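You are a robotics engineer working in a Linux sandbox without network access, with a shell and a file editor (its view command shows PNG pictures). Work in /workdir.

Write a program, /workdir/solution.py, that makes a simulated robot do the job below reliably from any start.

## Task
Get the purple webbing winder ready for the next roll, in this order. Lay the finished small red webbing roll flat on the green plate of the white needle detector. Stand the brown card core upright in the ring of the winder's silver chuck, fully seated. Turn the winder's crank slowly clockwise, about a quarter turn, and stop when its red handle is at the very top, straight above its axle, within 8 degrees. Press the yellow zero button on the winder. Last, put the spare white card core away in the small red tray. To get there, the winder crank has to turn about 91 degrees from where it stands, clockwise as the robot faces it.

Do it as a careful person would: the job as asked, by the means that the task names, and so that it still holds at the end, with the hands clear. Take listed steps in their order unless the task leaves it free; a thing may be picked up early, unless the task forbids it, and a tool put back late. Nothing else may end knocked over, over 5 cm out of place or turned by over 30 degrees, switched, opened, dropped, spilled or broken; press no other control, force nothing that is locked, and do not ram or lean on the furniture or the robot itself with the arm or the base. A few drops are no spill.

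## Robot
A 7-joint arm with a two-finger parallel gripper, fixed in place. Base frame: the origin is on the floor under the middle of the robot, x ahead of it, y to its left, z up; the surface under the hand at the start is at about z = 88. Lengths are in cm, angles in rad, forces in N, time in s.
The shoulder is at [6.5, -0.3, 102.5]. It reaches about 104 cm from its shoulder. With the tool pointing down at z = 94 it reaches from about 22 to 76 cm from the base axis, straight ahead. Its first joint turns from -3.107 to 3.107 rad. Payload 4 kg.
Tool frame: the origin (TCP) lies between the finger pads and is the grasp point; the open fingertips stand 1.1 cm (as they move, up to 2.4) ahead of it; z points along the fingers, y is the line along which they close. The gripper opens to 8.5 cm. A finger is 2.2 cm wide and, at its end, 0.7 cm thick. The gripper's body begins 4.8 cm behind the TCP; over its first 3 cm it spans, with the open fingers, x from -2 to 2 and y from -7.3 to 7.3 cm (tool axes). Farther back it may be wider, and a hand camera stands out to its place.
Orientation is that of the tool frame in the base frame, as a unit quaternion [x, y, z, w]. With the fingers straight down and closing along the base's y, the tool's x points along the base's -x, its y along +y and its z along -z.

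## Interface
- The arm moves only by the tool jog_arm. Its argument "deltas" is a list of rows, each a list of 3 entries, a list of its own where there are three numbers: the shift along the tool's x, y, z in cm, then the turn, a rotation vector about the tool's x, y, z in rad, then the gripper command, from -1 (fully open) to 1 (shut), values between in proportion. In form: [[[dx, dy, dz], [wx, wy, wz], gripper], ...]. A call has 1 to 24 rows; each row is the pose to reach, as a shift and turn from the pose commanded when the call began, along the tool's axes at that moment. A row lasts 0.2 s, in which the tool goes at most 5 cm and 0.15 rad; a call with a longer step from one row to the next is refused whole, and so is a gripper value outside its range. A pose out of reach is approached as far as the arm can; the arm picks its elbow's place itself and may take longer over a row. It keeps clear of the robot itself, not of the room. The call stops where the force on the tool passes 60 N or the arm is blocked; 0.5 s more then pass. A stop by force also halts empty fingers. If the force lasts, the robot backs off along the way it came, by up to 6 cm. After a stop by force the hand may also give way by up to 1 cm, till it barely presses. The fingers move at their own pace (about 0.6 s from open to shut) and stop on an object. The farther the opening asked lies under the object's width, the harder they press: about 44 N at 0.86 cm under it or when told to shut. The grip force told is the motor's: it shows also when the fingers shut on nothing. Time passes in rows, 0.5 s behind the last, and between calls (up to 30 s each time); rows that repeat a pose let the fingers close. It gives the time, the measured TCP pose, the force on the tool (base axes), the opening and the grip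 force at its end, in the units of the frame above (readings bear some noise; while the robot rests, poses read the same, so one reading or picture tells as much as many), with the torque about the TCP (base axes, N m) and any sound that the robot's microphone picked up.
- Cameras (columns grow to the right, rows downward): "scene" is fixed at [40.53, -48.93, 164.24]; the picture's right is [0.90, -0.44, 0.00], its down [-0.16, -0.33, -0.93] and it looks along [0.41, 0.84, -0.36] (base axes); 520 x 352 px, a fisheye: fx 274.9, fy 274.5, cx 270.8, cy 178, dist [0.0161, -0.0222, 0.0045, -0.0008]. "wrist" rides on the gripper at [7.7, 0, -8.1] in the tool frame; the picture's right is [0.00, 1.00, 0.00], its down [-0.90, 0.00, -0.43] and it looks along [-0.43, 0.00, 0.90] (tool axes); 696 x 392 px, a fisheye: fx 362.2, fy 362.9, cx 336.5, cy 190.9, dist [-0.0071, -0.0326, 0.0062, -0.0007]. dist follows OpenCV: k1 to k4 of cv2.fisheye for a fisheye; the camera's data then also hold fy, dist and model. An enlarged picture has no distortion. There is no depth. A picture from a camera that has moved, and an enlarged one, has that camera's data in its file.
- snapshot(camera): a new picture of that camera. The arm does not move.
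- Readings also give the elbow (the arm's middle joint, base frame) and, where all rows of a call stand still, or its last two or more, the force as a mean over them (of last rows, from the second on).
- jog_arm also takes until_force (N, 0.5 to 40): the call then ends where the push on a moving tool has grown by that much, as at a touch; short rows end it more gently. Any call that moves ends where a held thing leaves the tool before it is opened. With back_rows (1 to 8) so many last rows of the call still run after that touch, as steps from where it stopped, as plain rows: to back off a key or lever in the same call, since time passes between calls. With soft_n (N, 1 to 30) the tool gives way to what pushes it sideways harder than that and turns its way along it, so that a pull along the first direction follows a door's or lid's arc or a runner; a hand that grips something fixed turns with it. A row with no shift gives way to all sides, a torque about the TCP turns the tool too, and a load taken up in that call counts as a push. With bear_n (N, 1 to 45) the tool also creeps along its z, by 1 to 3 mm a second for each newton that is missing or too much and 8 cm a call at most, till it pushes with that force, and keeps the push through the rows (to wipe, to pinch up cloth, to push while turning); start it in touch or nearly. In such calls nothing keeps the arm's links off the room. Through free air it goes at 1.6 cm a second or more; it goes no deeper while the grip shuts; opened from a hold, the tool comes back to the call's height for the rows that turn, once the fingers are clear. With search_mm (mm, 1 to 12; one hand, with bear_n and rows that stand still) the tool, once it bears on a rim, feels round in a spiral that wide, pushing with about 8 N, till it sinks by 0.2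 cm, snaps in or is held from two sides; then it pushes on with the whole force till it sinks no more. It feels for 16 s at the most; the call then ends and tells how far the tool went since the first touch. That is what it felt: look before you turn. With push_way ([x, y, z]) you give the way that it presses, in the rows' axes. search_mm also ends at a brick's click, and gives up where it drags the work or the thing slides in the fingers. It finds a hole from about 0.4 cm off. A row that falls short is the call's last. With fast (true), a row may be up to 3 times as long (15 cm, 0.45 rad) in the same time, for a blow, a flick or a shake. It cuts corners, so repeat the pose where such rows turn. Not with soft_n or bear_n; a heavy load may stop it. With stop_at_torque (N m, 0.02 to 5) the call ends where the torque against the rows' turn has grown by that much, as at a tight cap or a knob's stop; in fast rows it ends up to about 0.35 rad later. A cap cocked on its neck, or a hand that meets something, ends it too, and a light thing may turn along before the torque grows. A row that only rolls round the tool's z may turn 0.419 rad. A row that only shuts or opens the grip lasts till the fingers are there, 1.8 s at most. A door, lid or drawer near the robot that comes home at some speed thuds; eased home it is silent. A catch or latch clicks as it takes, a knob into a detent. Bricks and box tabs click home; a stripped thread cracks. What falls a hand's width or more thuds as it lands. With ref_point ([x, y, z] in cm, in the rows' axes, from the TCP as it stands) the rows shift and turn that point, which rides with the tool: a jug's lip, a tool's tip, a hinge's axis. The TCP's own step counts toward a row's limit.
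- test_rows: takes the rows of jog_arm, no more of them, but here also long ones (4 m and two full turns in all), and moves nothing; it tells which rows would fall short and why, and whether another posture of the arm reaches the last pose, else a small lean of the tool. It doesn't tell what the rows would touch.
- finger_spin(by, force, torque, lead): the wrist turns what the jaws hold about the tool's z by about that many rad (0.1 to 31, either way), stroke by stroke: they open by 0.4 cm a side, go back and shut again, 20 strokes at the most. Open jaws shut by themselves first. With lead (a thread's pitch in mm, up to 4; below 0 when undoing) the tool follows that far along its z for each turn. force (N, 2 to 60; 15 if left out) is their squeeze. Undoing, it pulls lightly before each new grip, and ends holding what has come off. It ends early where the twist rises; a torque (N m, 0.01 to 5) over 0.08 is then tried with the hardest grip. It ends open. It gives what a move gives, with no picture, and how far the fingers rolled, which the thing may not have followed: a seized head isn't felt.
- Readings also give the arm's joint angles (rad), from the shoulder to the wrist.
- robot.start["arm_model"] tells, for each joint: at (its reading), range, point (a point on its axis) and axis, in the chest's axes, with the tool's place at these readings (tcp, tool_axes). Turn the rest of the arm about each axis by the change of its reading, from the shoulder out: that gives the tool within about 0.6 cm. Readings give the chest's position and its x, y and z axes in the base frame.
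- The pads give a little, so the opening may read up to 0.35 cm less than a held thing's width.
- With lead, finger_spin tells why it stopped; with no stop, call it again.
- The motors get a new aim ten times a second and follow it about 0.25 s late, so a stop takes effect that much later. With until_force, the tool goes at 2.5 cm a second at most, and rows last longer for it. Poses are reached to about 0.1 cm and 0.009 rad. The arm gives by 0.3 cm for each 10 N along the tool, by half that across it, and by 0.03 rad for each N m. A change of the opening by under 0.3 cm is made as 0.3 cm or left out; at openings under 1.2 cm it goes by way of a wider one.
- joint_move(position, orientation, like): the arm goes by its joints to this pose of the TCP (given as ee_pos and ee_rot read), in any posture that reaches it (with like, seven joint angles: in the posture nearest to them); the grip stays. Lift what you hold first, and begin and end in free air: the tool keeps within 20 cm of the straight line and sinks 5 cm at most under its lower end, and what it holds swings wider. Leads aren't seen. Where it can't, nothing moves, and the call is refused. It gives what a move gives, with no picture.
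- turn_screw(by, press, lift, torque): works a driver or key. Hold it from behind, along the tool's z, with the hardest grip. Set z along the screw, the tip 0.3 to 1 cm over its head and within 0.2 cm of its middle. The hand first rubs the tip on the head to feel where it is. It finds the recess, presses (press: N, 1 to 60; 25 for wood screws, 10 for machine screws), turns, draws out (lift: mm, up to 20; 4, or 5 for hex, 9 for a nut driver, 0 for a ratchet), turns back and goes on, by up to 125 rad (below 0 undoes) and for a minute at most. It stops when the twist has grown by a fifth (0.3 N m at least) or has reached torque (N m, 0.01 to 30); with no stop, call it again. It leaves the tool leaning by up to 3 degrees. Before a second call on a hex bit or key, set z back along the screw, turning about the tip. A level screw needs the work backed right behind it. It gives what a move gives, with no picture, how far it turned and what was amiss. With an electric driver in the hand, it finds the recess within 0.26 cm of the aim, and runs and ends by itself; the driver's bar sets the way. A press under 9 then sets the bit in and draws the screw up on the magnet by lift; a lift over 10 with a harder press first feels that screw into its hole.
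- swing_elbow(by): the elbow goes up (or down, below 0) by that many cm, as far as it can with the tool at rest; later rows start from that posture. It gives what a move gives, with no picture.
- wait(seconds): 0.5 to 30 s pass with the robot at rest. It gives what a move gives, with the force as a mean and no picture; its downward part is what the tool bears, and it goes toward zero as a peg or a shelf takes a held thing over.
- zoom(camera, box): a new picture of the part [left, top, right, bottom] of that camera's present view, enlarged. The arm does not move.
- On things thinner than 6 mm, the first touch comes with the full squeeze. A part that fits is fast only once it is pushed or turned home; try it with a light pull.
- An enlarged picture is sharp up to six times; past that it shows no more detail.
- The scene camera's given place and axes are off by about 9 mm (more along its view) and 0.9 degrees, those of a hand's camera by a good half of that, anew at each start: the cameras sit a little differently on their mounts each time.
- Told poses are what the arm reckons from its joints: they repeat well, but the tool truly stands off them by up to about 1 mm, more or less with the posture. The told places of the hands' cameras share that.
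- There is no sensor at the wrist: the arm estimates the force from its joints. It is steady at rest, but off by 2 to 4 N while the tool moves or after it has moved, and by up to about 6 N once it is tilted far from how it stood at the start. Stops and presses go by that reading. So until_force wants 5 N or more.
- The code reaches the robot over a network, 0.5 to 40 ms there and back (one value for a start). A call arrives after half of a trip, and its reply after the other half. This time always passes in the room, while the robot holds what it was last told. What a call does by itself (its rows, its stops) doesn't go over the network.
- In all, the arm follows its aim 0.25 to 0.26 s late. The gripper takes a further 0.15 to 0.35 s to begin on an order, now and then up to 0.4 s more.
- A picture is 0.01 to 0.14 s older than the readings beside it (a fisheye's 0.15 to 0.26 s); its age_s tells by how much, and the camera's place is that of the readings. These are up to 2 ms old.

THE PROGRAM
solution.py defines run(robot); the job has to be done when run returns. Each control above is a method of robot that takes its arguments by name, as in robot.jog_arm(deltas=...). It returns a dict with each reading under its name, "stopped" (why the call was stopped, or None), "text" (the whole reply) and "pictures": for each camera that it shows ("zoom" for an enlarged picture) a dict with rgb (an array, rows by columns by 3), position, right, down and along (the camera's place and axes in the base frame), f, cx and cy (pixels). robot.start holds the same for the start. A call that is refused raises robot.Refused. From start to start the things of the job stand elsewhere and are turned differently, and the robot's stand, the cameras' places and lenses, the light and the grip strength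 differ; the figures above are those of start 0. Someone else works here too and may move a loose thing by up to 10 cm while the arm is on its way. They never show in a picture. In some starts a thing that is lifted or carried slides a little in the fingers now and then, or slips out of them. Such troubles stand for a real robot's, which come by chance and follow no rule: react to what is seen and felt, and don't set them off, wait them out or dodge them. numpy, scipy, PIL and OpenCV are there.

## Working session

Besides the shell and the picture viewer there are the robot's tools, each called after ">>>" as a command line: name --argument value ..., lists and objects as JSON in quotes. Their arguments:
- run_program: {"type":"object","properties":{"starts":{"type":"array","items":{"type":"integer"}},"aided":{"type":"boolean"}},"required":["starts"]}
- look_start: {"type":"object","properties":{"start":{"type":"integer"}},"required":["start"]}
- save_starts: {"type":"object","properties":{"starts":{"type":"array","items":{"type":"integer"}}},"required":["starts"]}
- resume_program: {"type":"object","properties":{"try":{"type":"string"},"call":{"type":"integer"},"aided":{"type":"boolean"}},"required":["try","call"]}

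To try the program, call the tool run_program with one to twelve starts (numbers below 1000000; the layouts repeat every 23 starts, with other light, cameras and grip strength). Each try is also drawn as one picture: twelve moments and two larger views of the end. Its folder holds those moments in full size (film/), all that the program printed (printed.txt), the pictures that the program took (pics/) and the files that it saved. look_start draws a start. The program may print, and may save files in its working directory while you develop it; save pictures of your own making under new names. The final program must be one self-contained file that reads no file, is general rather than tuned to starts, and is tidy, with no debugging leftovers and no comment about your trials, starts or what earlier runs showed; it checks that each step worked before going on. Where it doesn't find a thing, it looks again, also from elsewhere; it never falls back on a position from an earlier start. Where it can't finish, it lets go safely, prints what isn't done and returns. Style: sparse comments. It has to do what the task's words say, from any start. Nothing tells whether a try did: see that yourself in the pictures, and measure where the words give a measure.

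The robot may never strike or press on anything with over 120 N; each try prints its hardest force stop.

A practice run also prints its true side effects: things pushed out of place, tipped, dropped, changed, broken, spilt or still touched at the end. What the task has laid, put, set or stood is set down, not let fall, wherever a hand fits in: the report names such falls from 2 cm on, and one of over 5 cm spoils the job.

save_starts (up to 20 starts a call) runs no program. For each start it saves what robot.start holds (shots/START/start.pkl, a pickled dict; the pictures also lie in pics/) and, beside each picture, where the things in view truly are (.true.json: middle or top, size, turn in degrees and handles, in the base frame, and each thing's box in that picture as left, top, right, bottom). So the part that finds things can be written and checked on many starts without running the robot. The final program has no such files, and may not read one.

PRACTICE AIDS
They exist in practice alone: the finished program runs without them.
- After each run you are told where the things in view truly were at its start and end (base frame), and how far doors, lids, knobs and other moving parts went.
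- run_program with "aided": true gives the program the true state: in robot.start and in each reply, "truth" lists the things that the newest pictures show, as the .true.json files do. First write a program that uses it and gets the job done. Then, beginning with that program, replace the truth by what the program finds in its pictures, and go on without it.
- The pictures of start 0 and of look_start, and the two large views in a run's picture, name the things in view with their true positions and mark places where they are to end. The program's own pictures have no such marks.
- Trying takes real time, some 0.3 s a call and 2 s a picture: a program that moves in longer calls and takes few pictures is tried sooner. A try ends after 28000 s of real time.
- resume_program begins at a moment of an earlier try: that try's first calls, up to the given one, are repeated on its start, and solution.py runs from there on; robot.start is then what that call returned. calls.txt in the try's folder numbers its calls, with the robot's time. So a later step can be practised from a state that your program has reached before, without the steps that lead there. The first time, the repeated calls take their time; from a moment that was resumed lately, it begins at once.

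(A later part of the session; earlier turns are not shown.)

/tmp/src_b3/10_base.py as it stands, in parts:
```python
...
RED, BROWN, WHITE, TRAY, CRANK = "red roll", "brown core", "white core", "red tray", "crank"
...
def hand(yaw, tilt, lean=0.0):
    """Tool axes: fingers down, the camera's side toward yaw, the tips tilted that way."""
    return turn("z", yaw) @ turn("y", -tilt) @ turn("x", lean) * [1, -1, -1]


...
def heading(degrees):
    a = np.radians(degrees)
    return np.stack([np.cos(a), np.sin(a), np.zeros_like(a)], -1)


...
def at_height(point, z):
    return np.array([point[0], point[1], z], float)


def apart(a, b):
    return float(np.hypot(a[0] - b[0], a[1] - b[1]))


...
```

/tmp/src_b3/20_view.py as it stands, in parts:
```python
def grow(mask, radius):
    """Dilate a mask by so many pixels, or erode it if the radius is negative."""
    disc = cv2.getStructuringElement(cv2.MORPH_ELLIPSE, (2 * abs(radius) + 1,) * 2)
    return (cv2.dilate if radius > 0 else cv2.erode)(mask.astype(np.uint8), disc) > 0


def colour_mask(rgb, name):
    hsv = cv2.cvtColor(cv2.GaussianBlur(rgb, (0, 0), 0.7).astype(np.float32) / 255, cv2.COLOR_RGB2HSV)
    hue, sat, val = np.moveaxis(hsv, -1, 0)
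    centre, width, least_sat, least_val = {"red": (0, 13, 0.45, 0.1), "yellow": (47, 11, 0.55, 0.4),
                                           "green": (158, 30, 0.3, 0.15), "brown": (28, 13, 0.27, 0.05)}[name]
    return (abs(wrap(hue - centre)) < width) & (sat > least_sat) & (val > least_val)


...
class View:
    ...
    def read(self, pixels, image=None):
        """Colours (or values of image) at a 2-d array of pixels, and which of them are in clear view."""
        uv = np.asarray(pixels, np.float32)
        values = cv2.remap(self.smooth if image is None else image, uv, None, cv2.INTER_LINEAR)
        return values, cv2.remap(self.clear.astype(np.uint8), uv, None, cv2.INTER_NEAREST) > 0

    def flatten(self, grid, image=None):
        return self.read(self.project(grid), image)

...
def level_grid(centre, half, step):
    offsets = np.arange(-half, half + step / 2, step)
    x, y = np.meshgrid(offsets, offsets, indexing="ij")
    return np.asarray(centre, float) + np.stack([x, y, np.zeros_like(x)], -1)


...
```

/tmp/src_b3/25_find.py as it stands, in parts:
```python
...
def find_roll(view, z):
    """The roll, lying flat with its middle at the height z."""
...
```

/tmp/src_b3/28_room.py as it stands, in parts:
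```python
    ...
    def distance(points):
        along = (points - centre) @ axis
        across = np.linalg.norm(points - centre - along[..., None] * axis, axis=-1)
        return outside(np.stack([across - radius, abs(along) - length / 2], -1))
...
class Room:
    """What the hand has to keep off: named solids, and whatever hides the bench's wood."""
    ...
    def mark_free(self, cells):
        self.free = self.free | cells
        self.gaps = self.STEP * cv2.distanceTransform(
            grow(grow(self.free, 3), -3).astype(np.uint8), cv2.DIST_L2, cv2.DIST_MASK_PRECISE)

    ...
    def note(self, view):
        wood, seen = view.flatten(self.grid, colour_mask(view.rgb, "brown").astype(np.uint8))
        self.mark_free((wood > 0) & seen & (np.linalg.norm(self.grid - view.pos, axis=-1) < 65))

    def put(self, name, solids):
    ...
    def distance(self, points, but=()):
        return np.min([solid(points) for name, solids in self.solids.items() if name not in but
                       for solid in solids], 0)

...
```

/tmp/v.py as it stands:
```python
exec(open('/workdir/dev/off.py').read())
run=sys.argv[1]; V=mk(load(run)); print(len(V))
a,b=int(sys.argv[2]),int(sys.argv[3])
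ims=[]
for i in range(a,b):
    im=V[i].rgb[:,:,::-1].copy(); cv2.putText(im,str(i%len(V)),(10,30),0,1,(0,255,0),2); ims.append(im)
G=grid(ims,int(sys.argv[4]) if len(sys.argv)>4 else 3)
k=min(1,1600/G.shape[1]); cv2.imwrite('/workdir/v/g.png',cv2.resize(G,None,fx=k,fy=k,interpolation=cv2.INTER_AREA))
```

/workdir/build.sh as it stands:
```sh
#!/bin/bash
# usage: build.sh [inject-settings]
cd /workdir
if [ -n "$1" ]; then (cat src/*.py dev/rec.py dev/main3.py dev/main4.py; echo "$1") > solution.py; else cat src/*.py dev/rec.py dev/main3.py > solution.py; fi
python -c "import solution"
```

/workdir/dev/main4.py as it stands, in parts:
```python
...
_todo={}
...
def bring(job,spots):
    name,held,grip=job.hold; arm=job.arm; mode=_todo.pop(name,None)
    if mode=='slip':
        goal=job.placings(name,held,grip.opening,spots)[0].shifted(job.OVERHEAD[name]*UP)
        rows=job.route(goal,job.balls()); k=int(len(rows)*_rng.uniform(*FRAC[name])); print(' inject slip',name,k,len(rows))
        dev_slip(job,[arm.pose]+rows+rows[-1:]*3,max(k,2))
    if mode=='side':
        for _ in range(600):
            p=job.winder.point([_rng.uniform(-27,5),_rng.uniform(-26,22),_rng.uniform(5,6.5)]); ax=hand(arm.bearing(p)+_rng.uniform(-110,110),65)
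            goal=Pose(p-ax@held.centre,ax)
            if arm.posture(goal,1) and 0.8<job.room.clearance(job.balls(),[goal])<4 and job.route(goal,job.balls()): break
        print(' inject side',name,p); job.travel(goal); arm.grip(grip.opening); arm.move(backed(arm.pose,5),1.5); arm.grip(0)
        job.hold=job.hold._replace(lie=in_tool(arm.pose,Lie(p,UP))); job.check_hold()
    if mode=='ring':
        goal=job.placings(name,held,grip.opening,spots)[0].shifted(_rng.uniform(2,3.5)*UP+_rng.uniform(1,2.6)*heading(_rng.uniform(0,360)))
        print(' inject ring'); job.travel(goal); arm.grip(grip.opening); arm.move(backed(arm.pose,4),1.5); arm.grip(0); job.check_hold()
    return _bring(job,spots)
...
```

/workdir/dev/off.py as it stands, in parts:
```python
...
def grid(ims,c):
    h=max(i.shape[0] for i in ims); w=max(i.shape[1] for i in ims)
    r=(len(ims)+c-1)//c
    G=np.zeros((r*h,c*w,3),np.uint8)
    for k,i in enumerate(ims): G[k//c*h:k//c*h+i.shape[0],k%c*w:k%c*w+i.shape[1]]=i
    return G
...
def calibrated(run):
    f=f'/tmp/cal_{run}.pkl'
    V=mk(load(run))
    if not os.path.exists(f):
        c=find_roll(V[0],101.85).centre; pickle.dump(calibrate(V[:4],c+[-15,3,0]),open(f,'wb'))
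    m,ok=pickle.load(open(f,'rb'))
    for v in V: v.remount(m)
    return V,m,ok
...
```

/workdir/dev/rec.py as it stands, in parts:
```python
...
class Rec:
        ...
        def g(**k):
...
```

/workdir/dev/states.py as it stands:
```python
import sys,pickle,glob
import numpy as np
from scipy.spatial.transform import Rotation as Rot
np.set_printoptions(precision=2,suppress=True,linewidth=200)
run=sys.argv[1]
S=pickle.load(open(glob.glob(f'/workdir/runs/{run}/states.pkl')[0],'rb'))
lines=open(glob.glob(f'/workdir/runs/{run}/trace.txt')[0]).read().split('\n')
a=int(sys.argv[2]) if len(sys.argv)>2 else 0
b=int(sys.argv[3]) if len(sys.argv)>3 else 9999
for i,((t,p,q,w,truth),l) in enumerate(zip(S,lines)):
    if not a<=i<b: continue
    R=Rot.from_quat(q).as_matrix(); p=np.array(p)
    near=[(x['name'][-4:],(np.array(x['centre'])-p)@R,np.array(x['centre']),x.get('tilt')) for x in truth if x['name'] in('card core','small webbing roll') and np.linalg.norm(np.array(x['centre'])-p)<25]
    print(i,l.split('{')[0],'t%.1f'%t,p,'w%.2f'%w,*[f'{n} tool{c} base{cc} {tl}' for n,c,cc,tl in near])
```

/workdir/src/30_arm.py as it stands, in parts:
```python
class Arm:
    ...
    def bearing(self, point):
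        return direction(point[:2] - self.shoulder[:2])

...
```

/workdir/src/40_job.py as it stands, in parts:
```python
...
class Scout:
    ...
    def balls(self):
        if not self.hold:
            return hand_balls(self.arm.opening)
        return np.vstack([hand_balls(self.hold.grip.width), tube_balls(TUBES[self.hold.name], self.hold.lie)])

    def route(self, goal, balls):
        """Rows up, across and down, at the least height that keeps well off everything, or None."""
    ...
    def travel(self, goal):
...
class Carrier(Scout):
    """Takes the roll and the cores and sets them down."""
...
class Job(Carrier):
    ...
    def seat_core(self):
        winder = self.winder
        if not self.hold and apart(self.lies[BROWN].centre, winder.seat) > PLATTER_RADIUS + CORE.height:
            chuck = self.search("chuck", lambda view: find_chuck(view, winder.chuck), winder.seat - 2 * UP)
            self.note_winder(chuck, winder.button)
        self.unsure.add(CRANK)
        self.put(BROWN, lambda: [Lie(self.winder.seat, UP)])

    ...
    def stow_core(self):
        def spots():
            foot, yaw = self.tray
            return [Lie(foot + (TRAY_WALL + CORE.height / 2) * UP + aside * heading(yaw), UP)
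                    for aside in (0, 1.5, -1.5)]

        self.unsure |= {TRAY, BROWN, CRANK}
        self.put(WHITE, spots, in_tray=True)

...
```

```bash
cd /workdir && python - <<'E'
p='src/40_job.py'; s=open(p).read()
def rep(a,b):
    global s
    assert s.count(a)==1,a
    s=s.replace(a,b)
rep("if not self.hold and apart(self.lies[BROWN].centre, winder.seat)","if self.hold or apart(self.lies[BROWN].centre, winder.seat)")
rep("self.unsure |= {TRAY, BROWN, CRANK}","self.unsure |= {RED, BROWN, TRAY, CRANK}")
open(p,'w').write(s)
p='dev/main4.py'; s=open(p).read()
rep("_rng.uniform(5,6.5)]); ax=hand(arm.bearing(p)+_rng.uniform(-110,110),65)","_rng.uniform(5,7)]); ax=hand(arm.bearing(p)+_rng.uniform(-110,110),76)")
rep("print(' inject side',name,p); job.travel(goal);","print(' inject side',name,p); job.travel(goal); arm.robot.wait(seconds=0.5);")
rep("and job.route(goal,job.balls()): break","and job.room.distance(p,['bench'])>4.5 and job.route(goal,job.balls()): break")
rep("FRAC={","""_fc=find_chuck
def find_chuck(view,near):
    r=_fc(view,near)
    if r is not None and _todo.get('chuck'):
        o=_todo.pop('chuck'); r=r+o*heading(_rng.uniform(0,360)); print(' inject chuck offset',o)
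    return r
_lo=Carrier.lower
def lower(job,pose):
    a=_lo(job,pose); print(' lower %.2f'%a); return a
Carrier.lower=lower
FRAC={""")
open(p,'w').write(s)
E
./build.sh "SEED=0; MODES={BROWN:['side'],WHITE:['side'],'chuck':[0.85,1.1]}"
```

```text
(no output)
```

>>> run_program --starts '[51,52,53,55]' --aided true

```text
start 51: the program ran to its end; ended at 475 s after 257 calls; force stops 0; side effects: none; picture: runs/017_start51/film.png
truly, at the start (base frame, cm): small webbing roll middle [55.8, 22.0, 101.8], turned 179.0 degrees; needle detector plate top [71.8, -23.0, 94.3], turned -90.0 degrees; card core middle [37.6, 43.3, 90.7], turned -36.0 degrees; winder chuck top [55.8, 22.0, 99.4], turned -1.0 degrees; winder crank middle [44.1, 26.0, 97.4], turned to 88.9 degrees (shut 0.0, open 360.0); webbing winder zero button middle [70.8, 22.0, 104.5], slid to -0.0 (shut 0.0, open 0.4); card core middle [40.3, 30.1, 90.7], turned -96.0 degrees; red tray middle [47.0, -11.3, 90.7], turned -177.0 degrees; winder chuck middle [55.8, 22.0, 99.5], turned to 88.9 degrees (shut 0.0, open 360.0)
truly, at the end (base frame, cm): small webbing roll middle [69.8, -22.8, 95.5], turned 164.0 degrees; needle detector plate top [71.8, -23.0, 94.3], turned -90.0 degrees; card core middle [55.8, 21.9, 102.1], turned -14.0 degrees; winder chuck top [55.8, 22.0, 99.4], turned 85.0 degrees; winder crank middle [44.1, 22.4, 101.5], turned to 174.7 degrees (shut 0.0, open 360.0); webbing winder zero button middle [70.8, 22.0, 104.5], slid to -0.0 (shut 0.0, open 0.4); card core middle [47.4, -11.7, 91.1], turned -116.0 degrees; red tray middle [47.2, -11.8, 90.7], turned -175.0 degrees; winder chuck middle [55.8, 22.0, 99.5], turned to 174.7 degrees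 (shut 0.0, open 360.0)
truly, parts that move: winder crank turns from 0 (shut) to 360 (open) degrees: 88.9 at the start, 87.5 to 174.8 on the way, 174.7 at the end; webbing winder zero button slides from 0 (shut) to 4 (open) mm: -0 at the start, -0 to 3.4 on the way, -0 at the end; winder chuck turns from 0 (shut) to 360 (open) degrees: 88.9 at the start, 87.5 to 174.8 on the way, 174.7 at the end; counting scale sample button slides from 0 (shut) to 4 (open) mm: -0 at the start, -0 to -0 on the way, -0 at the end; sample size dial turns from 0 (shut) to 140 (open) degrees: 0 at the start, 0 to 0 on the way, 0 at the end; detector gain dial turns from 0 (shut) to 140 (open) degrees: 0 at the start, 0 to 0 on the way, 0 at the end; needle detector power switch turns from 0 (shut) to 90 (open) degrees: 0 at the start, 0 to 0 on the way, 0 at the end; supply platter turns from 0 (shut) to 360 (open) degrees: -0 at the start, -67.8 to -0 on the way, -67.8 at the end
 crank -0.4 v0
 lower 0.03
 ex r [ 69.9 -22.8  95.6] s0 v 2 best 0.97 0.92
 inject chuck offset 1.1
Trying again: the fingers missed the brown core.
 ex b [38.3 37.7 90.8] s0 v 2 best 0.95 1.0
 crank -19.4 v4
 inject side brown core [41.7  9.9 94.7]
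 lower 0.55
 ex b [ 48.5  24.9 101.9] s6 v 3 best 0.9 0.89
 crank -2.4 v2
 grip b w0.7 [ 2.   3.4 -5. ] spots 1
 lower 0.02
 ex b [ 55.8  22.  102.2] s0 v 2 best 0.89 1.0
 crank -2.0 v2
 crank 86.5 v2
 inject side white core [35.5 37.1 93.9]
 lower -1.21
 ex r [ 69.9 -22.9  95.5] s0 v 2 best 0.95 0.94
 ex w [33.8 39.2 90.7] s0 v 2 best 0.98 0.99
 ex b [ 55.8  21.9 102.1] s0 v 2 best 0.87 1.0
 crank 86.6 v2
 lower -0.04
 ex r [ 69.9 -22.8  95.6] s0 v 2 best 0.95 0.94
 ex w [ 47.5 -11.6  91.2] s0 v 2 best 0.96 1.0
 ex b [ 55.8  21.9 102.1] s0 v 2 best 0.86 1.0
 crank 86.4 v2

start 52: the program ran to its end; ended at 533 s after 293 calls; force stops 0; side effects: core tipped; slider bin was pushed out of place; core was dropped, not set down; core was dropped, not set down; picture: runs/017_start52/film.png
truly, at the start (base frame, cm): small webbing roll middle [60.8, 27.0, 101.8], turned 179.0 degrees; needle detector plate top [76.8, -18.0, 94.3], turned -90.0 degrees; card core middle [43.0, 48.3, 90.7], turned -27.0 degrees; winder chuck top [60.8, 27.0, 99.4], turned -1.0 degrees; winder crank middle [49.1, 31.0, 97.4], turned to 88.9 degrees (shut 0.0, open 360.0); webbing winder zero button middle [75.8, 27.0, 104.5], slid to -0.0 (shut 0.0, open 0.4); card core middle [54.7, 49.4, 90.7], turned 30.0 degrees; red tray middle [36.7, -18.6, 90.7], turned -161.0 degrees
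truly, at the end (base frame, cm): small webbing roll middle [72.4, -17.8, 95.5], turned 179.0 degrees; needle detector plate top [76.8, -18.0, 94.3], turned -90.0 degrees; card core middle [60.9, 26.4, 102.1], turned 139.0 degrees; winder chuck top [60.8, 27.0, 99.4], turned 88.0 degrees; winder crank middle [49.1, 27.1, 101.5], turned to 177.8 degrees (shut 0.0, open 360.0); webbing winder zero button middle [75.8, 27.0, 104.5], slid to -0.0 (shut 0.0, open 0.4); card core middle [36.6, -18.8, 91.1], turned -144.0 degrees; red tray middle [36.7, -18.7, 90.7], turned -161.0 degrees; winder chuck middle [60.8, 27.0, 99.5], turned to 177.8 degrees (shut 0.0, open 360.0)
truly, parts that move: winder crank turns from 0 (shut) to 360 (open) degrees: 88.9 at the start, 87.5 to 177.8 on the way, 177.8 at the end; webbing winder zero button slides from 0 (shut) to 4 (open) mm: -0 at the start, -0 to 4 on the way, -0 at the end; winder chuck turns from 0 (shut) to 360 (open) degrees: 88.9 at the start, 87.5 to 177.8 on the way, 177.8 at the end; counting scale sample button slides from 0 (shut) to 4 (open) mm: -0 at the start, -0 to -0 on the way, -0 at the end; sample size dial turns from 0 (shut) to 140 (open) degrees: 0 at the start, 0 to 0 on the way, 0 at the end; detector gain dial turns from 0 (shut) to 140 (open) degrees: 0 at the start, 0 to 0 on the way, 0 at the end; needle detector power switch turns from 0 (shut) to 90 (open) degrees: 0 at the start, 0 to 0 on the way, 0 at the end; supply platter turns from 0 (shut) to 360 (open) degrees: -0 at the start, -70 to -0 on the way, -70 at the end
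 crank -2.2 v0
 lower -0.00
 ex r [ 72.3 -17.9  95.5] s0 v 2 best 0.95 0.91
 inject chuck offset 0.85
 inject side brown core [50.3 10.3 93.6]
 lower 0.60
 ex b [55.2 44.  90.5] s90 v 2 best 0.93 1.0
 crank -15.0 v2
 grip b w5.5 [24.1  0.   0. ] spots 12
 lower 2.34
Trying again: the brown core met something on its way down.
 lower -0.21
 ex b [45.2 64.2 90.4] s89 v 2 best 0.91 0.88
 crank -2.7 v2
 grip b w5.2 [-92.6  19.7  -9.9] spots 1
 lower -0.10
 ex b [ 60.6  27.3 102.1] s0 v 2 best 0.87 0.91
 crank -2.5 v2
 crank 86.9 v2
 inject side white core [48.9 44.7 93.9]
 lower -1.09
 ex r [ 72.3 -17.9  95.5] s0 v 2 best 0.97 0.91
 ex w [59.8 44.5 90.7] s0 v 2 best 0.96 1.0
 ex b [ 60.8  26.5 102. ] s0 v 4 best 0.87 1.0
 crank 88.1 v2
 lower -0.19
 ex r [ 72.3 -17.8  95.5] s0 v 2 best 0.96 0.91
 ex w [ 36.5 -18.8  91.1] s0 v 2 best 0.97 1.0
 ex b [ 60.8  26.5 102. ] s0 v 2 best 0.86 1.0
 crank 88.1 v2

start 53: the program ran to its end; ended at 524 s after 279 calls; force stops 0; side effects: none; picture: runs/017_start53/film.png
truly, at the start (base frame, cm): small webbing roll middle [50.8, 27.0, 101.8], turned 179.0 degrees; needle detector plate top [66.8, -18.0, 94.3], turned -90.0 degrees; card core middle [35.8, 23.4, 90.7], turned 30.0 degrees; winder chuck top [50.8, 27.0, 99.4], turned -1.0 degrees; winder crank middle [39.1, 31.0, 97.4], turned to 88.9 degrees (shut 0.0, open 360.0); webbing winder zero button middle [65.8, 27.0, 104.5], slid to -0.0 (shut 0.0, open 0.4); card core middle [25.2, 52.5, 90.7], turned -107.0 degrees; red tray middle [33.7, -10.3, 90.7], turned -109.0 degrees; winder chuck middle [50.8, 27.0, 99.5], turned to 88.9 degrees (shut 0.0, open 360.0); needle detector power switch middle [80.7, -2.0, 101.5], turned to 0.0 degrees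 (shut 0.0, open 90.0)
truly, at the end (base frame, cm): small webbing roll middle [64.8, -17.8, 95.5], turned 135.0 degrees; needle detector plate top [66.8, -18.0, 94.3], turned -90.0 degrees; card core middle [50.8, 26.7, 102.1], turned -119.0 degrees; winder chuck top [50.8, 27.0, 99.4], turned 92.0 degrees; winder crank middle [39.1, 26.9, 101.5], turned to 181.6 degrees (shut 0.0, open 360.0); webbing winder zero button middle [65.8, 27.0, 104.5], slid to -0.0 (shut 0.0, open 0.4); card core middle [33.6, -10.2, 91.1], turned -150.0 degrees; red tray middle [33.7, -10.3, 90.7], turned -109.0 degrees; winder chuck middle [50.8, 27.0, 99.5], turned to 181.6 degrees (shut 0.0, open 360.0)
truly, parts that move: winder crank turns from 0 (shut) to 360 (open) degrees: 88.9 at the start, 88.8 to 181.6 on the way, 181.6 at the end; webbing winder zero button slides from 0 (shut) to 4 (open) mm: -0 at the start, -0 to 3.6 on the way, -0 at the end; winder chuck turns from 0 (shut) to 360 (open) degrees: 88.9 at the start, 88.8 to 181.6 on the way, 181.6 at the end; needle detector power switch turns from 0 (shut) to 90 (open) degrees: 0 at the start, 0 to 0 on the way, 0 at the end; counting scale sample button slides from 0 (shut) to 4 (open) mm: -0 at the start, -0 to -0 on the way, -0 at the end; detector gain dial turns from 0 (shut) to 140 (open) degrees: 0 at the start, 0 to 0 on the way, 0 at the end; sample size dial turns from 0 (shut) to 140 (open) degrees: 0 at the start, 0 to 0 on the way, 0 at the end; supply platter turns from 0 (shut) to 360 (open) degrees: -0 at the start, -71.9 to -0 on the way, -71.9 at the end
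 crank 0.1 v0
 lower -0.03
 ex r [ 64.8 -17.8  95.6] s0 v 2 best 0.98 0.92
 inject chuck offset 1.1
 inject side brown core [46.8 44.5 93.9]
 lower 0.63
 ex b [47.1 40.9 90.7] s86 v 2 best 0.85 1.0
 crank -2.0 v2
 grip b w5.2 [-138.3  -10.6   -9.4] spots 1
 lower -0.59
 ex b [ 50.6  27.  102.1] s0 v 2 best 0.96 0.96
 crank -1.0 v2
 crank 90.3 v2
 inject side white core [36.1 19.4 94.3]
 lower -1.21
 ex r [ 64.8 -17.7  95.6] s0 v 2 best 0.97 0.96
 ex w [33.4 50.9 90.8] s0 v 2 best 0.94 1.0
 ex b [ 50.8  26.7 102. ] s0 v 2 best 0.92 1.0
 crank 90.3 v2
Trying again: the fingers missed the white core.
 ex r [ 64.8 -17.8  95.6] s0 v 2 best 0.98 0.96
 ex w [25.3 52.8 90.7] s0 v 2 best 0.99 0.92
 ex b [ 50.8  26.7 102.2] s0 v 2 best 0.9 1.0
 crank 90.3 v2
 lower -0.04
 ex r [ 64.8 -17.7  95.5] s0 v 2 best 0.97 0.95
 ex w [ 33.6 -10.2  91.2] s0 v 2 best 0.98 1.0
 ex b [ 50.8  26.7 102.2] s0 v 2 best 0.9 1.0
 crank 90.1 v2

start 55: the program ran to its end; ended at 417 s after 217 calls; force stops 0; side effects: none; picture: runs/017_start55/film.png
truly, at the start (base frame, cm): small webbing roll middle [60.8, 32.0, 101.8], turned 179.0 degrees; needle detector plate top [76.8, -13.0, 94.3], turned -90.0 degrees; card core middle [41.4, 36.4, 90.7], turned -135.0 degrees; winder chuck top [60.8, 32.0, 99.4], turned -1.0 degrees; winder crank middle [49.1, 36.0, 97.4], turned to 88.9 degrees (shut 0.0, open 360.0); webbing winder zero button middle [75.8, 32.0, 104.5], slid to -0.0 (shut 0.0, open 0.4); card core middle [42.6, 56.6, 90.7], turned -132.0 degrees; red tray middle [37.3, -6.6, 90.7], turned -33.0 degrees; winder chuck middle [60.8, 32.0, 99.5], turned to 88.9 degrees (shut 0.0, open 360.0)
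truly, at the end (base frame, cm): small webbing roll middle [74.6, -12.9, 95.5], turned 179.0 degrees; needle detector plate top [76.8, -13.0, 94.3], turned -90.0 degrees; card core middle [60.6, 31.9, 102.1], turned -24.0 degrees; winder chuck top [60.8, 32.0, 99.4], turned 89.0 degrees; winder crank middle [49.1, 32.0, 101.5], turned to 179.2 degrees (shut 0.0, open 360.0); webbing winder zero button middle [75.8, 32.0, 104.5], slid to -0.0 (shut 0.0, open 0.4); card core middle [37.2, -6.5, 91.1], turned -87.0 degrees; red tray middle [37.3, -6.6, 90.7], turned -33.0 degrees; winder chuck middle [60.8, 32.0, 99.5], turned to 179.2 degrees (shut 0.0, open 360.0)
truly, parts that move: winder crank turns from 0 (shut) to 360 (open) degrees: 88.9 at the start, 88 to 179.2 on the way, 179.2 at the end; webbing winder zero button slides from 0 (shut) to 4 (open) mm: -0 at the start, -0 to 4 on the way, -0 at the end; winder chuck turns from 0 (shut) to 360 (open) degrees: 88.9 at the start, 88 to 179.2 on the way, 179.2 at the end; counting scale sample button slides from 0 (shut) to 4 (open) mm: -0 at the start, -0 to -0 on the way, -0 at the end; detector gain dial turns from 0 (shut) to 140 (open) degrees: 0 at the start, 0 to 0 on the way, 0 at the end; needle detector power switch turns from 0 (shut) to 90 (open) degrees: 0 at the start, 0 to 0 on the way, 0 at the end; sample size dial turns from 0 (shut) to 140 (open) degrees: 0 at the start, 0 to 0 on the way, 0 at the end; supply platter turns from 0 (shut) to 360 (open) degrees: -0 at the start, -70.9 to -0 on the way, -70.9 at the end
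 crank -0.8 v0
 lower -0.03
 ex r [ 74.5 -12.9  95.4] s0 v 2 best 0.96 0.93
 inject chuck offset 0.85
 inject side brown core [63.7 49.4 93.5]
Trying again: the brown core slipped out of the fingers.
 ex b [68.5 47.1 90.6] s0 v 2 best 0.95 1.0
 crank 10.5 v3
 lower -0.29
 ex b [ 60.7  32.3 102. ] s0 v 2 best 0.95 1.0
 crank -1.7 v2
 crank 89.4 v2
 inject side white core [47.2 16.4 94.4]
 lower -1.22
 ex r [ 74.5 -12.9  95.4] s0 v 2 best 0.95 0.96
 ex w [41.4 55.8 90.6] s0 v 2 best 0.98 1.0
 ex b [ 60.5  31.9 102. ] s0 v 2 best 0.91 1.0
 crank 89.4 v2
 lower -0.14
 ex r [ 74.5 -12.9  95.4] s0 v 2 best 0.98 0.96
 ex w [37.2 -6.5 91.1] s0 v 2 best 0.96 1.0
 ex b [ 60.5  31.9 102. ] s0 v 2 best 0.92 1.0
 crank 89.4 v2
```

```bash
cd /workdir && python dev/states.py 017_start52 | awk '{print}' | sed -n '75,135p' | cut -c1-150 | awk 'NR%2==1' ; python /tmp/v.py 017_start52 10 25 4
```

```text
74 jog_arm 1  t183.4 [44.85 63.05 94.99] w5.40 core tool[-0.08 -0.02  1.51] base[45.1 63.8 93.7] 84 core tool[-6.83 15.48 -1.42] base[54.7 49.9 90.7] 
76 jog_arm 17  t185.7 [44.94 63.09 94.59] w5.40 core tool[ 0.37 -0.18  1.24] base[45.2 64.1 93.8] 81 core tool[-6.59 15.39 -2.  ] base[54.7 49.9 90.7]
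78 jog_arm 24  t191.8 [ 56.95  25.1  116.15] w5.40 core tool[ 0.29 -0.11  1.35] base[ 57.7  25.6 115.1] 89
80 jog_arm 1  t193.4 [ 56.87  25.18 116.34] w5.40 core tool[ 0.25 -0.05  1.31] base[ 57.6  25.6 115.3] 89
82 jog_arm 1  t196.5 [ 52.91  33.6  115.31] w5.40 core tool[ 0.24 -0.02  1.38] base[ 53.6  34.1 114.2] 90
84 jog_arm 1  t200.2 [ 61.16  16.87 115.37] w5.40 core tool[ 0.29 -0.07  1.37] base[ 62.   17.2 114.3] 89
86 jog_arm 1  t203.6 [ 48.03  20.72 115.41] w5.40 core tool[ 0.12 -0.04  1.43] base[ 48.7  21.1 114.2] 89
88 jog_arm 2  t210.4 [44.97 63.46 95.15] w5.40 core tool[ 0.03 -0.02  1.6 ] base[45.2 63.8 93.6] 91 core tool[-7.32 15.32  3.16] base[54.7 49.9 90.7] 
90 jog_arm 1  t212.1 [44.93 63.52 95.1 ] w5.40 core tool[ 0.11 -0.01  1.57] base[45.2 63.9 93.6] 90 core tool[-7.3  15.4   3.16] base[54.7 49.9 90.7] 
92 jog_arm 2  t217.5 [45.05 63.61 91.96] w7.44 core tool[ 0.22 -0.08  1.45] base[45.3 64.1 90.6] 90 core tool[-6.75 15.4   0.11] base[54.7 49.9 90.7] 
94 jog_arm 11  t221.4 [ 35.03  65.44 105.66] w7.44 core tool[-4.44 10.   14.64] base[45.3 64.1 90.6] 90
96 jog_arm 11  t225.1 [ 51.3   55.71 104.52] w7.44 core tool[-4.22 -9.97 13.52] base[45.3 64.1 90.6] 90 core tool[-8.6   6.3  11.07] base[54.7 49.9 90
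98 jog_arm 16  t230.2 [ 43.85  36.46 116.89] w7.44
100 jog_arm 11  t233.8 [ 43.71  17.69 116.91] w7.44
102 jog_arm 11  t237.7 [ 56.91  25.1  116.43] w7.44
104 jog_arm 24  t244.6 [ 40.66  60.65 108.48] w7.16 core tool[-0.86  1.06 18.74] base[45.3 64.1 90.6] 90
106 jog_arm 1  t246.7 [42.68 63.44 95.8 ] w7.16 core tool[ 0.93 -0.04  5.79] base[45.3 64.1 90.6] 90 core tool[16.58  6.67  5.87] base[54.7 49.9 90.7]
108 jog_arm 2  t251.2 [44.17 64.49 91.89] w5.12 core tool[ 1.21 -0.06  1.62] base[45.7 64.2 90.6] 90 core tool[16.55  7.03  1.41] base[54.7 49.9 90.7]
110 jog_arm 24  t259.1 [ 53.63  45.6  110.12] w5.12 core tool[ 1.23 -0.01  1.54] base[ 55.4  45.9 109.3] 96 core tool[ -0.4  -15.38  12.65] base[54.7 
112 jog_arm 1  t264.7 [ 60.07  27.89 106.2 ] w5.12 core tool[1.23 0.04 1.64] base[ 60.8  26.7 104.7] 1
114 jog_arm 1  t267.1 [ 59.88  28.45 106.63] w5.12 core tool[1.21 0.06 1.56] base[ 60.6  27.3 105.2] 1
116 jog_arm 18  t271.8 [ 59.96  28.44 103.57] w5.12 core tool[1.15 0.07 1.55] base[ 60.7  27.3 102.2] 0
118 jog_arm 3  t274.3 [ 57.95  31.95 104.2 ] w7.16 core tool[1.25 0.05 5.66] base[ 60.7  27.3 102.1] 0 core tool[ 15.96   6.2  -14.89] base[54.7 49.9 
120 jog_arm 2  t280.6 [ 52.93  33.53 117.21] w7.16 core tool[-4.69  9.51 14.66] base[ 60.7  27.3 102.1] 0
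122 jog_arm 11  t284.2 [ 61.07  17.06 116.01] w7.16 core tool[-4.17 -9.81 13.59] base[ 60.7  27.3 102.1] 0
124 jog_arm 14  t288.8 [ 43.91  36.59 116.87] w7.16 core tool[ 7.44 11.7  19.85] base[ 60.7  27.3 102.1] 0
126 jog_arm 11  t292.4 [ 43.66  17.66 117.03] w7.16 core tool[  7.27 -12.67  19.82] base[ 60.7  27.3 102.1] 0
128 jog_arm 16  t298.3 [ 44.42  38.41 102.27] w4.56 core tool[11.29  7.49 14.32] base[ 60.7  27.3 102.1] 0 core tool[  9.44 -16.32   4.  ] base[54.7 4
130 jog_arm 2  t301.4 [47.74 33.18 97.44] w2.56 core tool[11.4   7.41  6.29] base[ 60.7  27.3 102.1] 0 core tool[  9.38 -16.43  -3.93] base[54.7 49.9 
132 jog_arm 24  t312.0 [ 47.78  26.95 103.77] w2.56 core tool[11.06  1.36  6.35] base[ 60.5  26.8 102.1] 0
134 jog_arm 6  t315.9 [ 44.37  21.52 108.79] w4.48 core tool[11.01  1.13 14.5 ] base[ 60.5  26.8 102.1] 0
66
```

View /workdir/v/g.png

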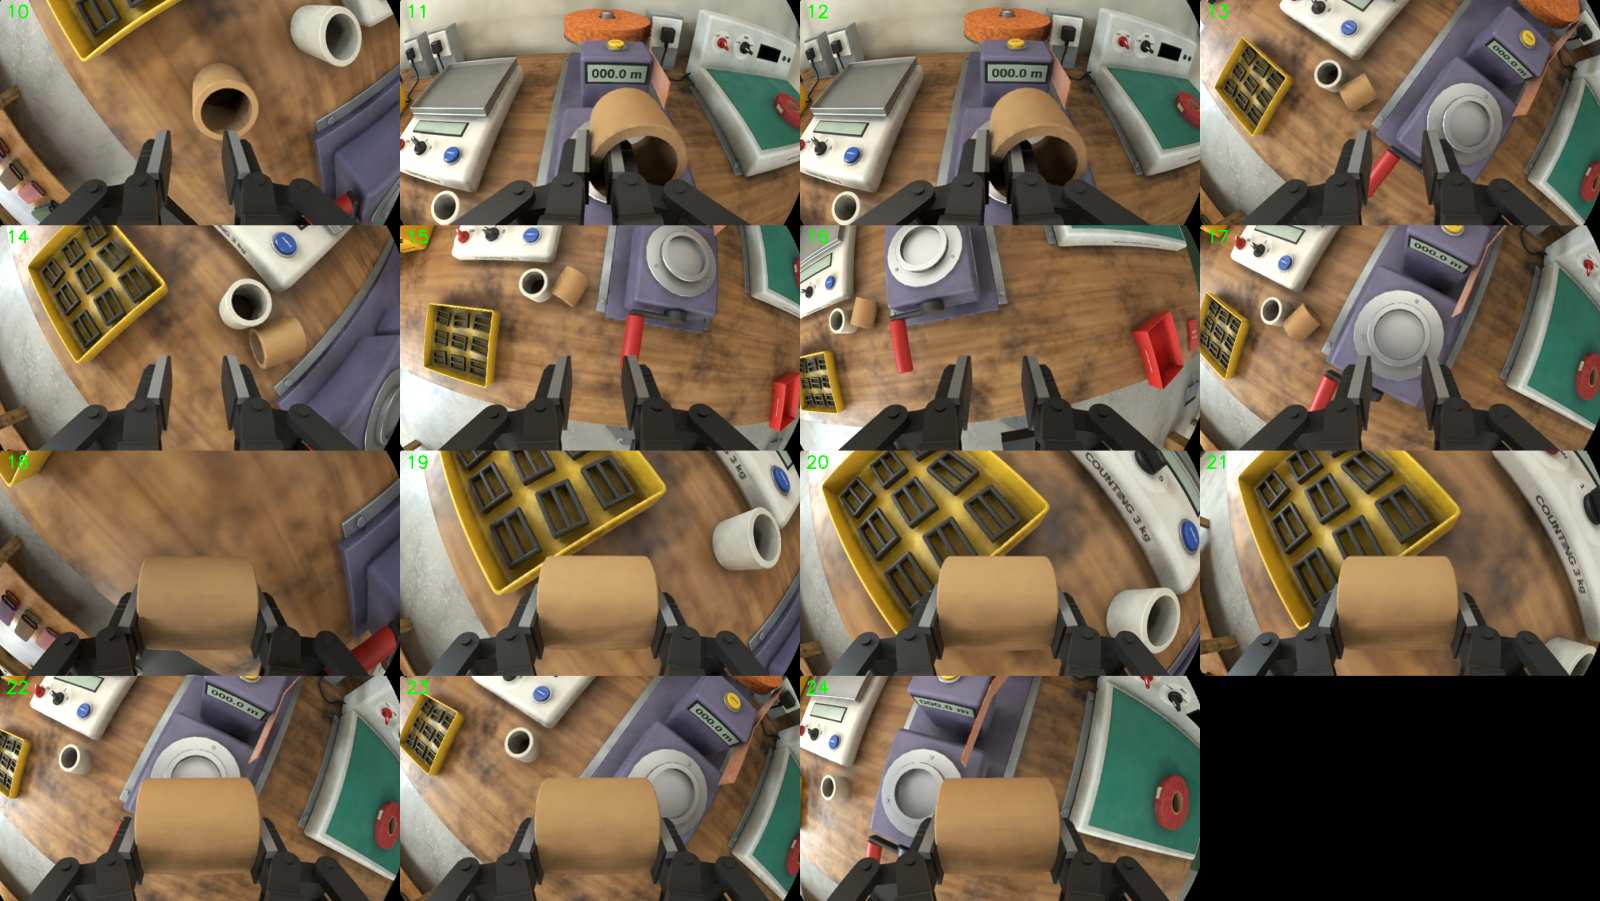

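```bash
cd /workdir && cat > /tmp/m.py <<'E'
exec(open('/workdir/dev/off.py').read())
ims=[]
for run in sys.argv[1:]:
    V,m,ok=calibrated(run); c=at_height(find_roll(V[0],101.85).centre,88)
    room=Room(c); out=[]
    for i,v in enumerate(V):
        room.note(v)
        if i in(5,17,len(V)-1):
            im=np.dstack([(room.gaps>0)*120+room.free*100]*3).astype(np.uint8)[::-1,::-1]; out.append(cv2.resize(im[60:250],None,fx=1.6,fy=1.6,interpolation=0))
    ims+=out
cv2.imwrite('/workdir/v/g.png',grid(ims,3))
E
python /tmp/m.py 017_start52 015_start64 015_start54
```

```text
(no output)
```

View /workdir/v/g.png

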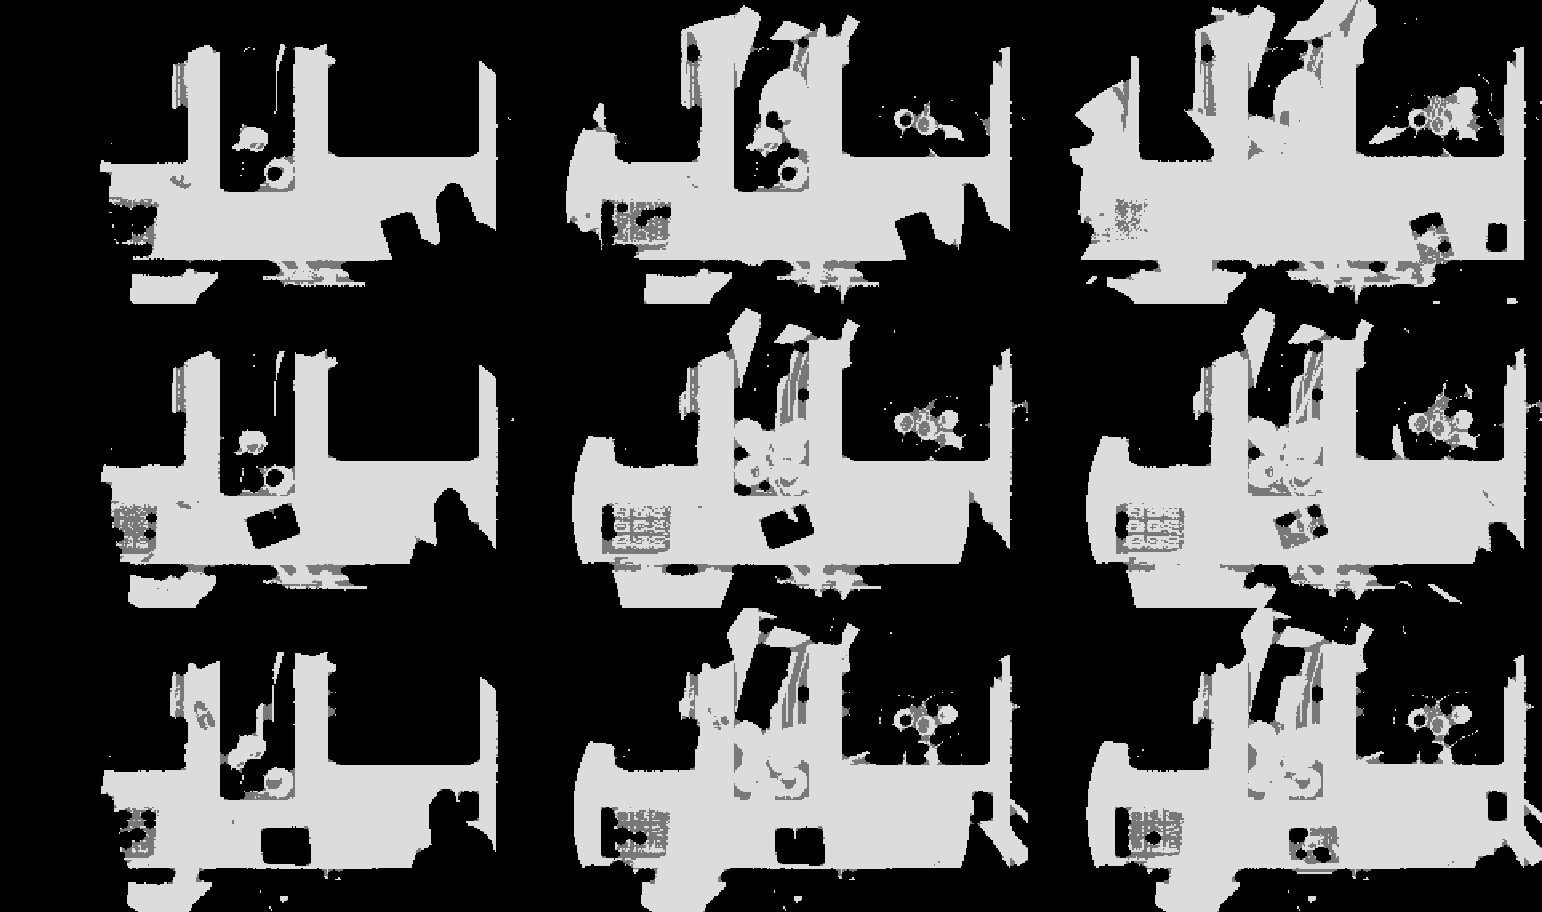

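```bash
cd /workdir && python - <<'E'
p='src/28_room.py'; s=open(p).read()
a='''        self.mark_free((wood > 0) & seen & (np.linalg.norm(self.grid - view.pos, axis=-1) < 65))
'''
b='''        near = np.linalg.norm(self.grid - view.pos, axis=-1) < 65
        self.mark_free(grow(grow((wood > 0) & seen & near, -2), 2))
'''
assert a in s; open(p,'w').write(s.replace(a,b))
E
python /tmp/m.py 017_start52 015_start64 015_start54 015_start67
```

```text
(no output)
```

View /workdir/v/g.png

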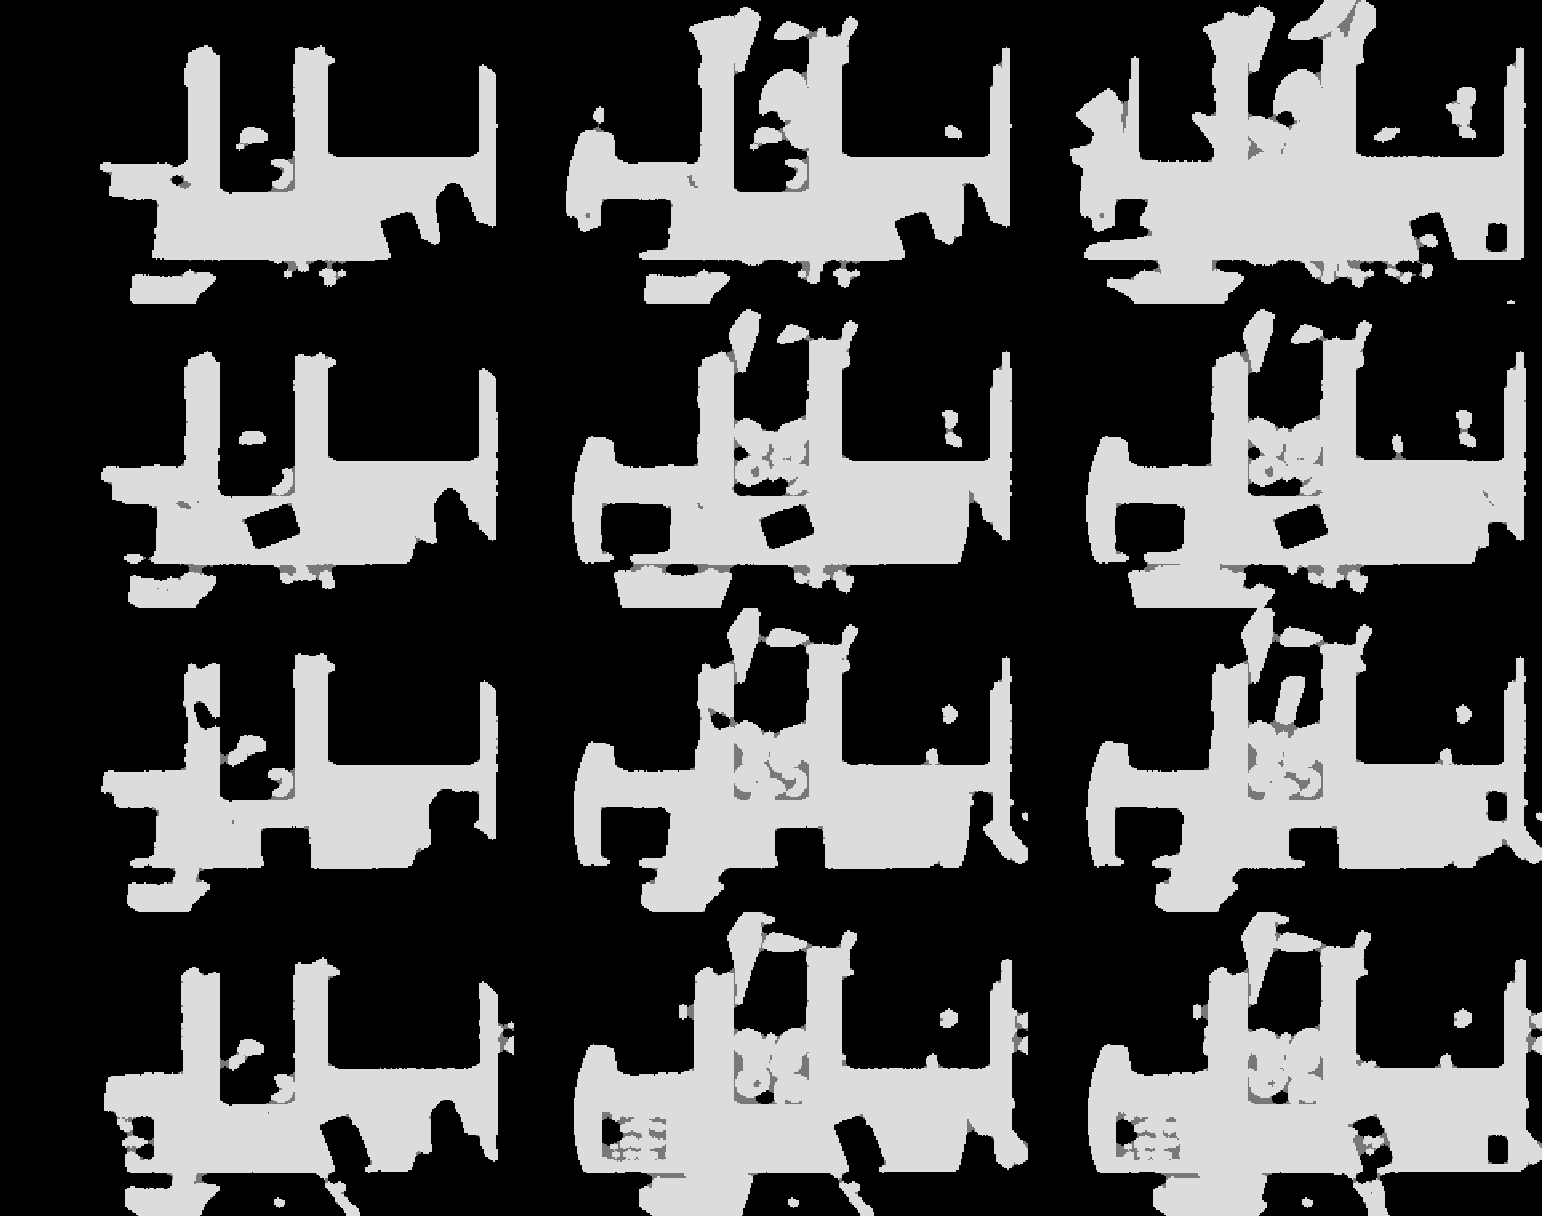

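```bash
cd /workdir && cat > /tmp/c.py <<'E'
exec(open('/workdir/dev/off.py').read())
def ch(rgb): l=np.log(rgb+1.0); return np.stack([l[...,0]-l[...,1],l[...,0]-l[...,2]],-1)
for d in sorted(glob.glob('/workdir/runs/01[4-7]*')):
    run=d.split('/')[-1]
    V,m,ok=calibrated(run); c=at_height(find_roll(V[0],101.85).centre,88)
    w=np.median(np.concatenate([ch(v.smooth[colour_mask(v.rgb,'brown')&v.clear]) for v in V[:4]]),0)
    G=level_grid(c,80,.5); q=G-c; x,y=q[...,0],q[...,1]
    binm=(abs(x+19)<6)&(abs(y-40)<5); bench=(x>-30)&(x<-12)&(y>-30)&(y<28)|(x>-10)&(x<25)&(abs(y)>12.5)&(abs(y)<19)
    B,W=[],[]
    for v in V[:18]:
        rgb,seen=v.flatten(G); br=v.flatten(G,colour_mask(v.rgb,'brown').astype(np.uint8))[0]>0
        seen&=np.linalg.norm(G-v.pos,axis=-1)<65
        B.append(ch(rgb[seen&br&binm])-w); W.append(ch(rgb[seen&br&bench])-w)
    B,W=np.concatenate(B),np.concatenate(W)
    f=lambda a:a[:,1]-3*a[:,0]
    print(run,w,'bench rg',np.percentile(W[:,0],[1,99]),'rb',np.percentile(W[:,1],[1,99]),'f',np.percentile(f(W),[1,97,99]),'| bin',len(B),*([np.percentile(f(B),[10,30,50])] if len(B) else []))
E
OMP_NUM_THREADS=1 python /tmp/c.py
```

```text
014_start23 [0.3  0.67] bench rg [-0.12  0.17] rb [-0.32  0.21] f [-0.34  0.07  0.09] | bin 216 [0.26 0.32 0.37]
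014_start24 [0.27 0.62] bench rg [-0.1   0.19] rb [-0.26  0.21] f [-0.35  0.07  0.08] | bin 110 [0.23 0.27 0.28]
014_start27 [0.25 0.69] bench rg [-0.11  0.27] rb [-0.3   0.42] f [-0.39  0.07  0.08] | bin 0
014_start29 [0.25 0.6 ] bench rg [-0.1  0.2] rb [-0.27  0.22] f [-0.4   0.07  0.08] | bin 4 [0.2  0.24 0.31]
015_start46 [0.33 0.76] bench rg [-0.18  0.19] rb [-0.41  0.22] f [-0.35  0.07  0.15] | bin 1242 [0.23 0.28 0.33]
015_start54 [0.3  0.72] bench rg [-0.12  0.22] rb [-0.32  0.29] f [-0.36  0.08  0.1 ] | bin 148 [0.25 0.33 0.43]
015_start61 [0.36 0.83] bench rg [-0.19  0.25] rb [-0.47  0.38] f [-0.41  0.08  0.15] | bin 2289 [0.21 0.29 0.37]
015_start64 [0.3  0.71] bench rg [-0.1   0.21] rb [-0.28  0.23] f [-0.41  0.08  0.09] | bin 445 [0.21 0.24 0.28]
015_start66 [0.33 0.75] bench rg [-0.17  0.29] rb [-0.4   0.55] f [-0.33  0.1   0.16] | bin 1079 [0.24 0.3  0.36]
015_start67 [0.35 0.84] bench rg [-0.2   0.27] rb [-0.44  0.44] f [-0.39  0.06  0.15] | bin 2319 [0.23 0.3  0.39]
016_start47 [0.28 0.69] bench rg [-0.11  0.22] rb [-0.31  0.26] f [-0.38  0.07  0.08] | bin 86 [0.21 0.24 0.27]
016_start48 [0.33 0.77] bench rg [-0.18  0.22] rb [-0.39  0.24] f [-0.41  0.08  0.16] | bin 2217 [0.22 0.29 0.39]
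016_start49 [0.29 0.68] bench rg [-0.12  0.2 ] rb [-0.32  0.23] f [-0.38  0.08  0.09] | bin 332 [0.22 0.26 0.32]
016_start50 [0.25 0.58] bench rg [-0.1   0.22] rb [-0.25  0.34] f [-0.38  0.07  0.09] | bin 16 [0.15 0.22 0.28]
017_start51 [0.25 0.67] bench rg [-0.13  0.25] rb [-0.32  0.42] f [-0.35  0.07  0.08] | bin 0
017_start52 [0.3  0.72] bench rg [-0.12  0.13] rb [-0.31  0.19] f [-0.3   0.07  0.08] | bin 100 [0.22 0.26 0.31]
017_start53 [0.34 0.77] bench rg [-0.17  0.21] rb [-0.38  0.34] f [-0.33  0.08  0.16] | bin 1922 [0.24 0.31 0.38]
017_start55 [0.31 0.73] bench rg [-0.18  0.18] rb [-0.39  0.24] f [-0.32  0.08  0.16] | bin 1080 [0.22 0.26 0.31]
```

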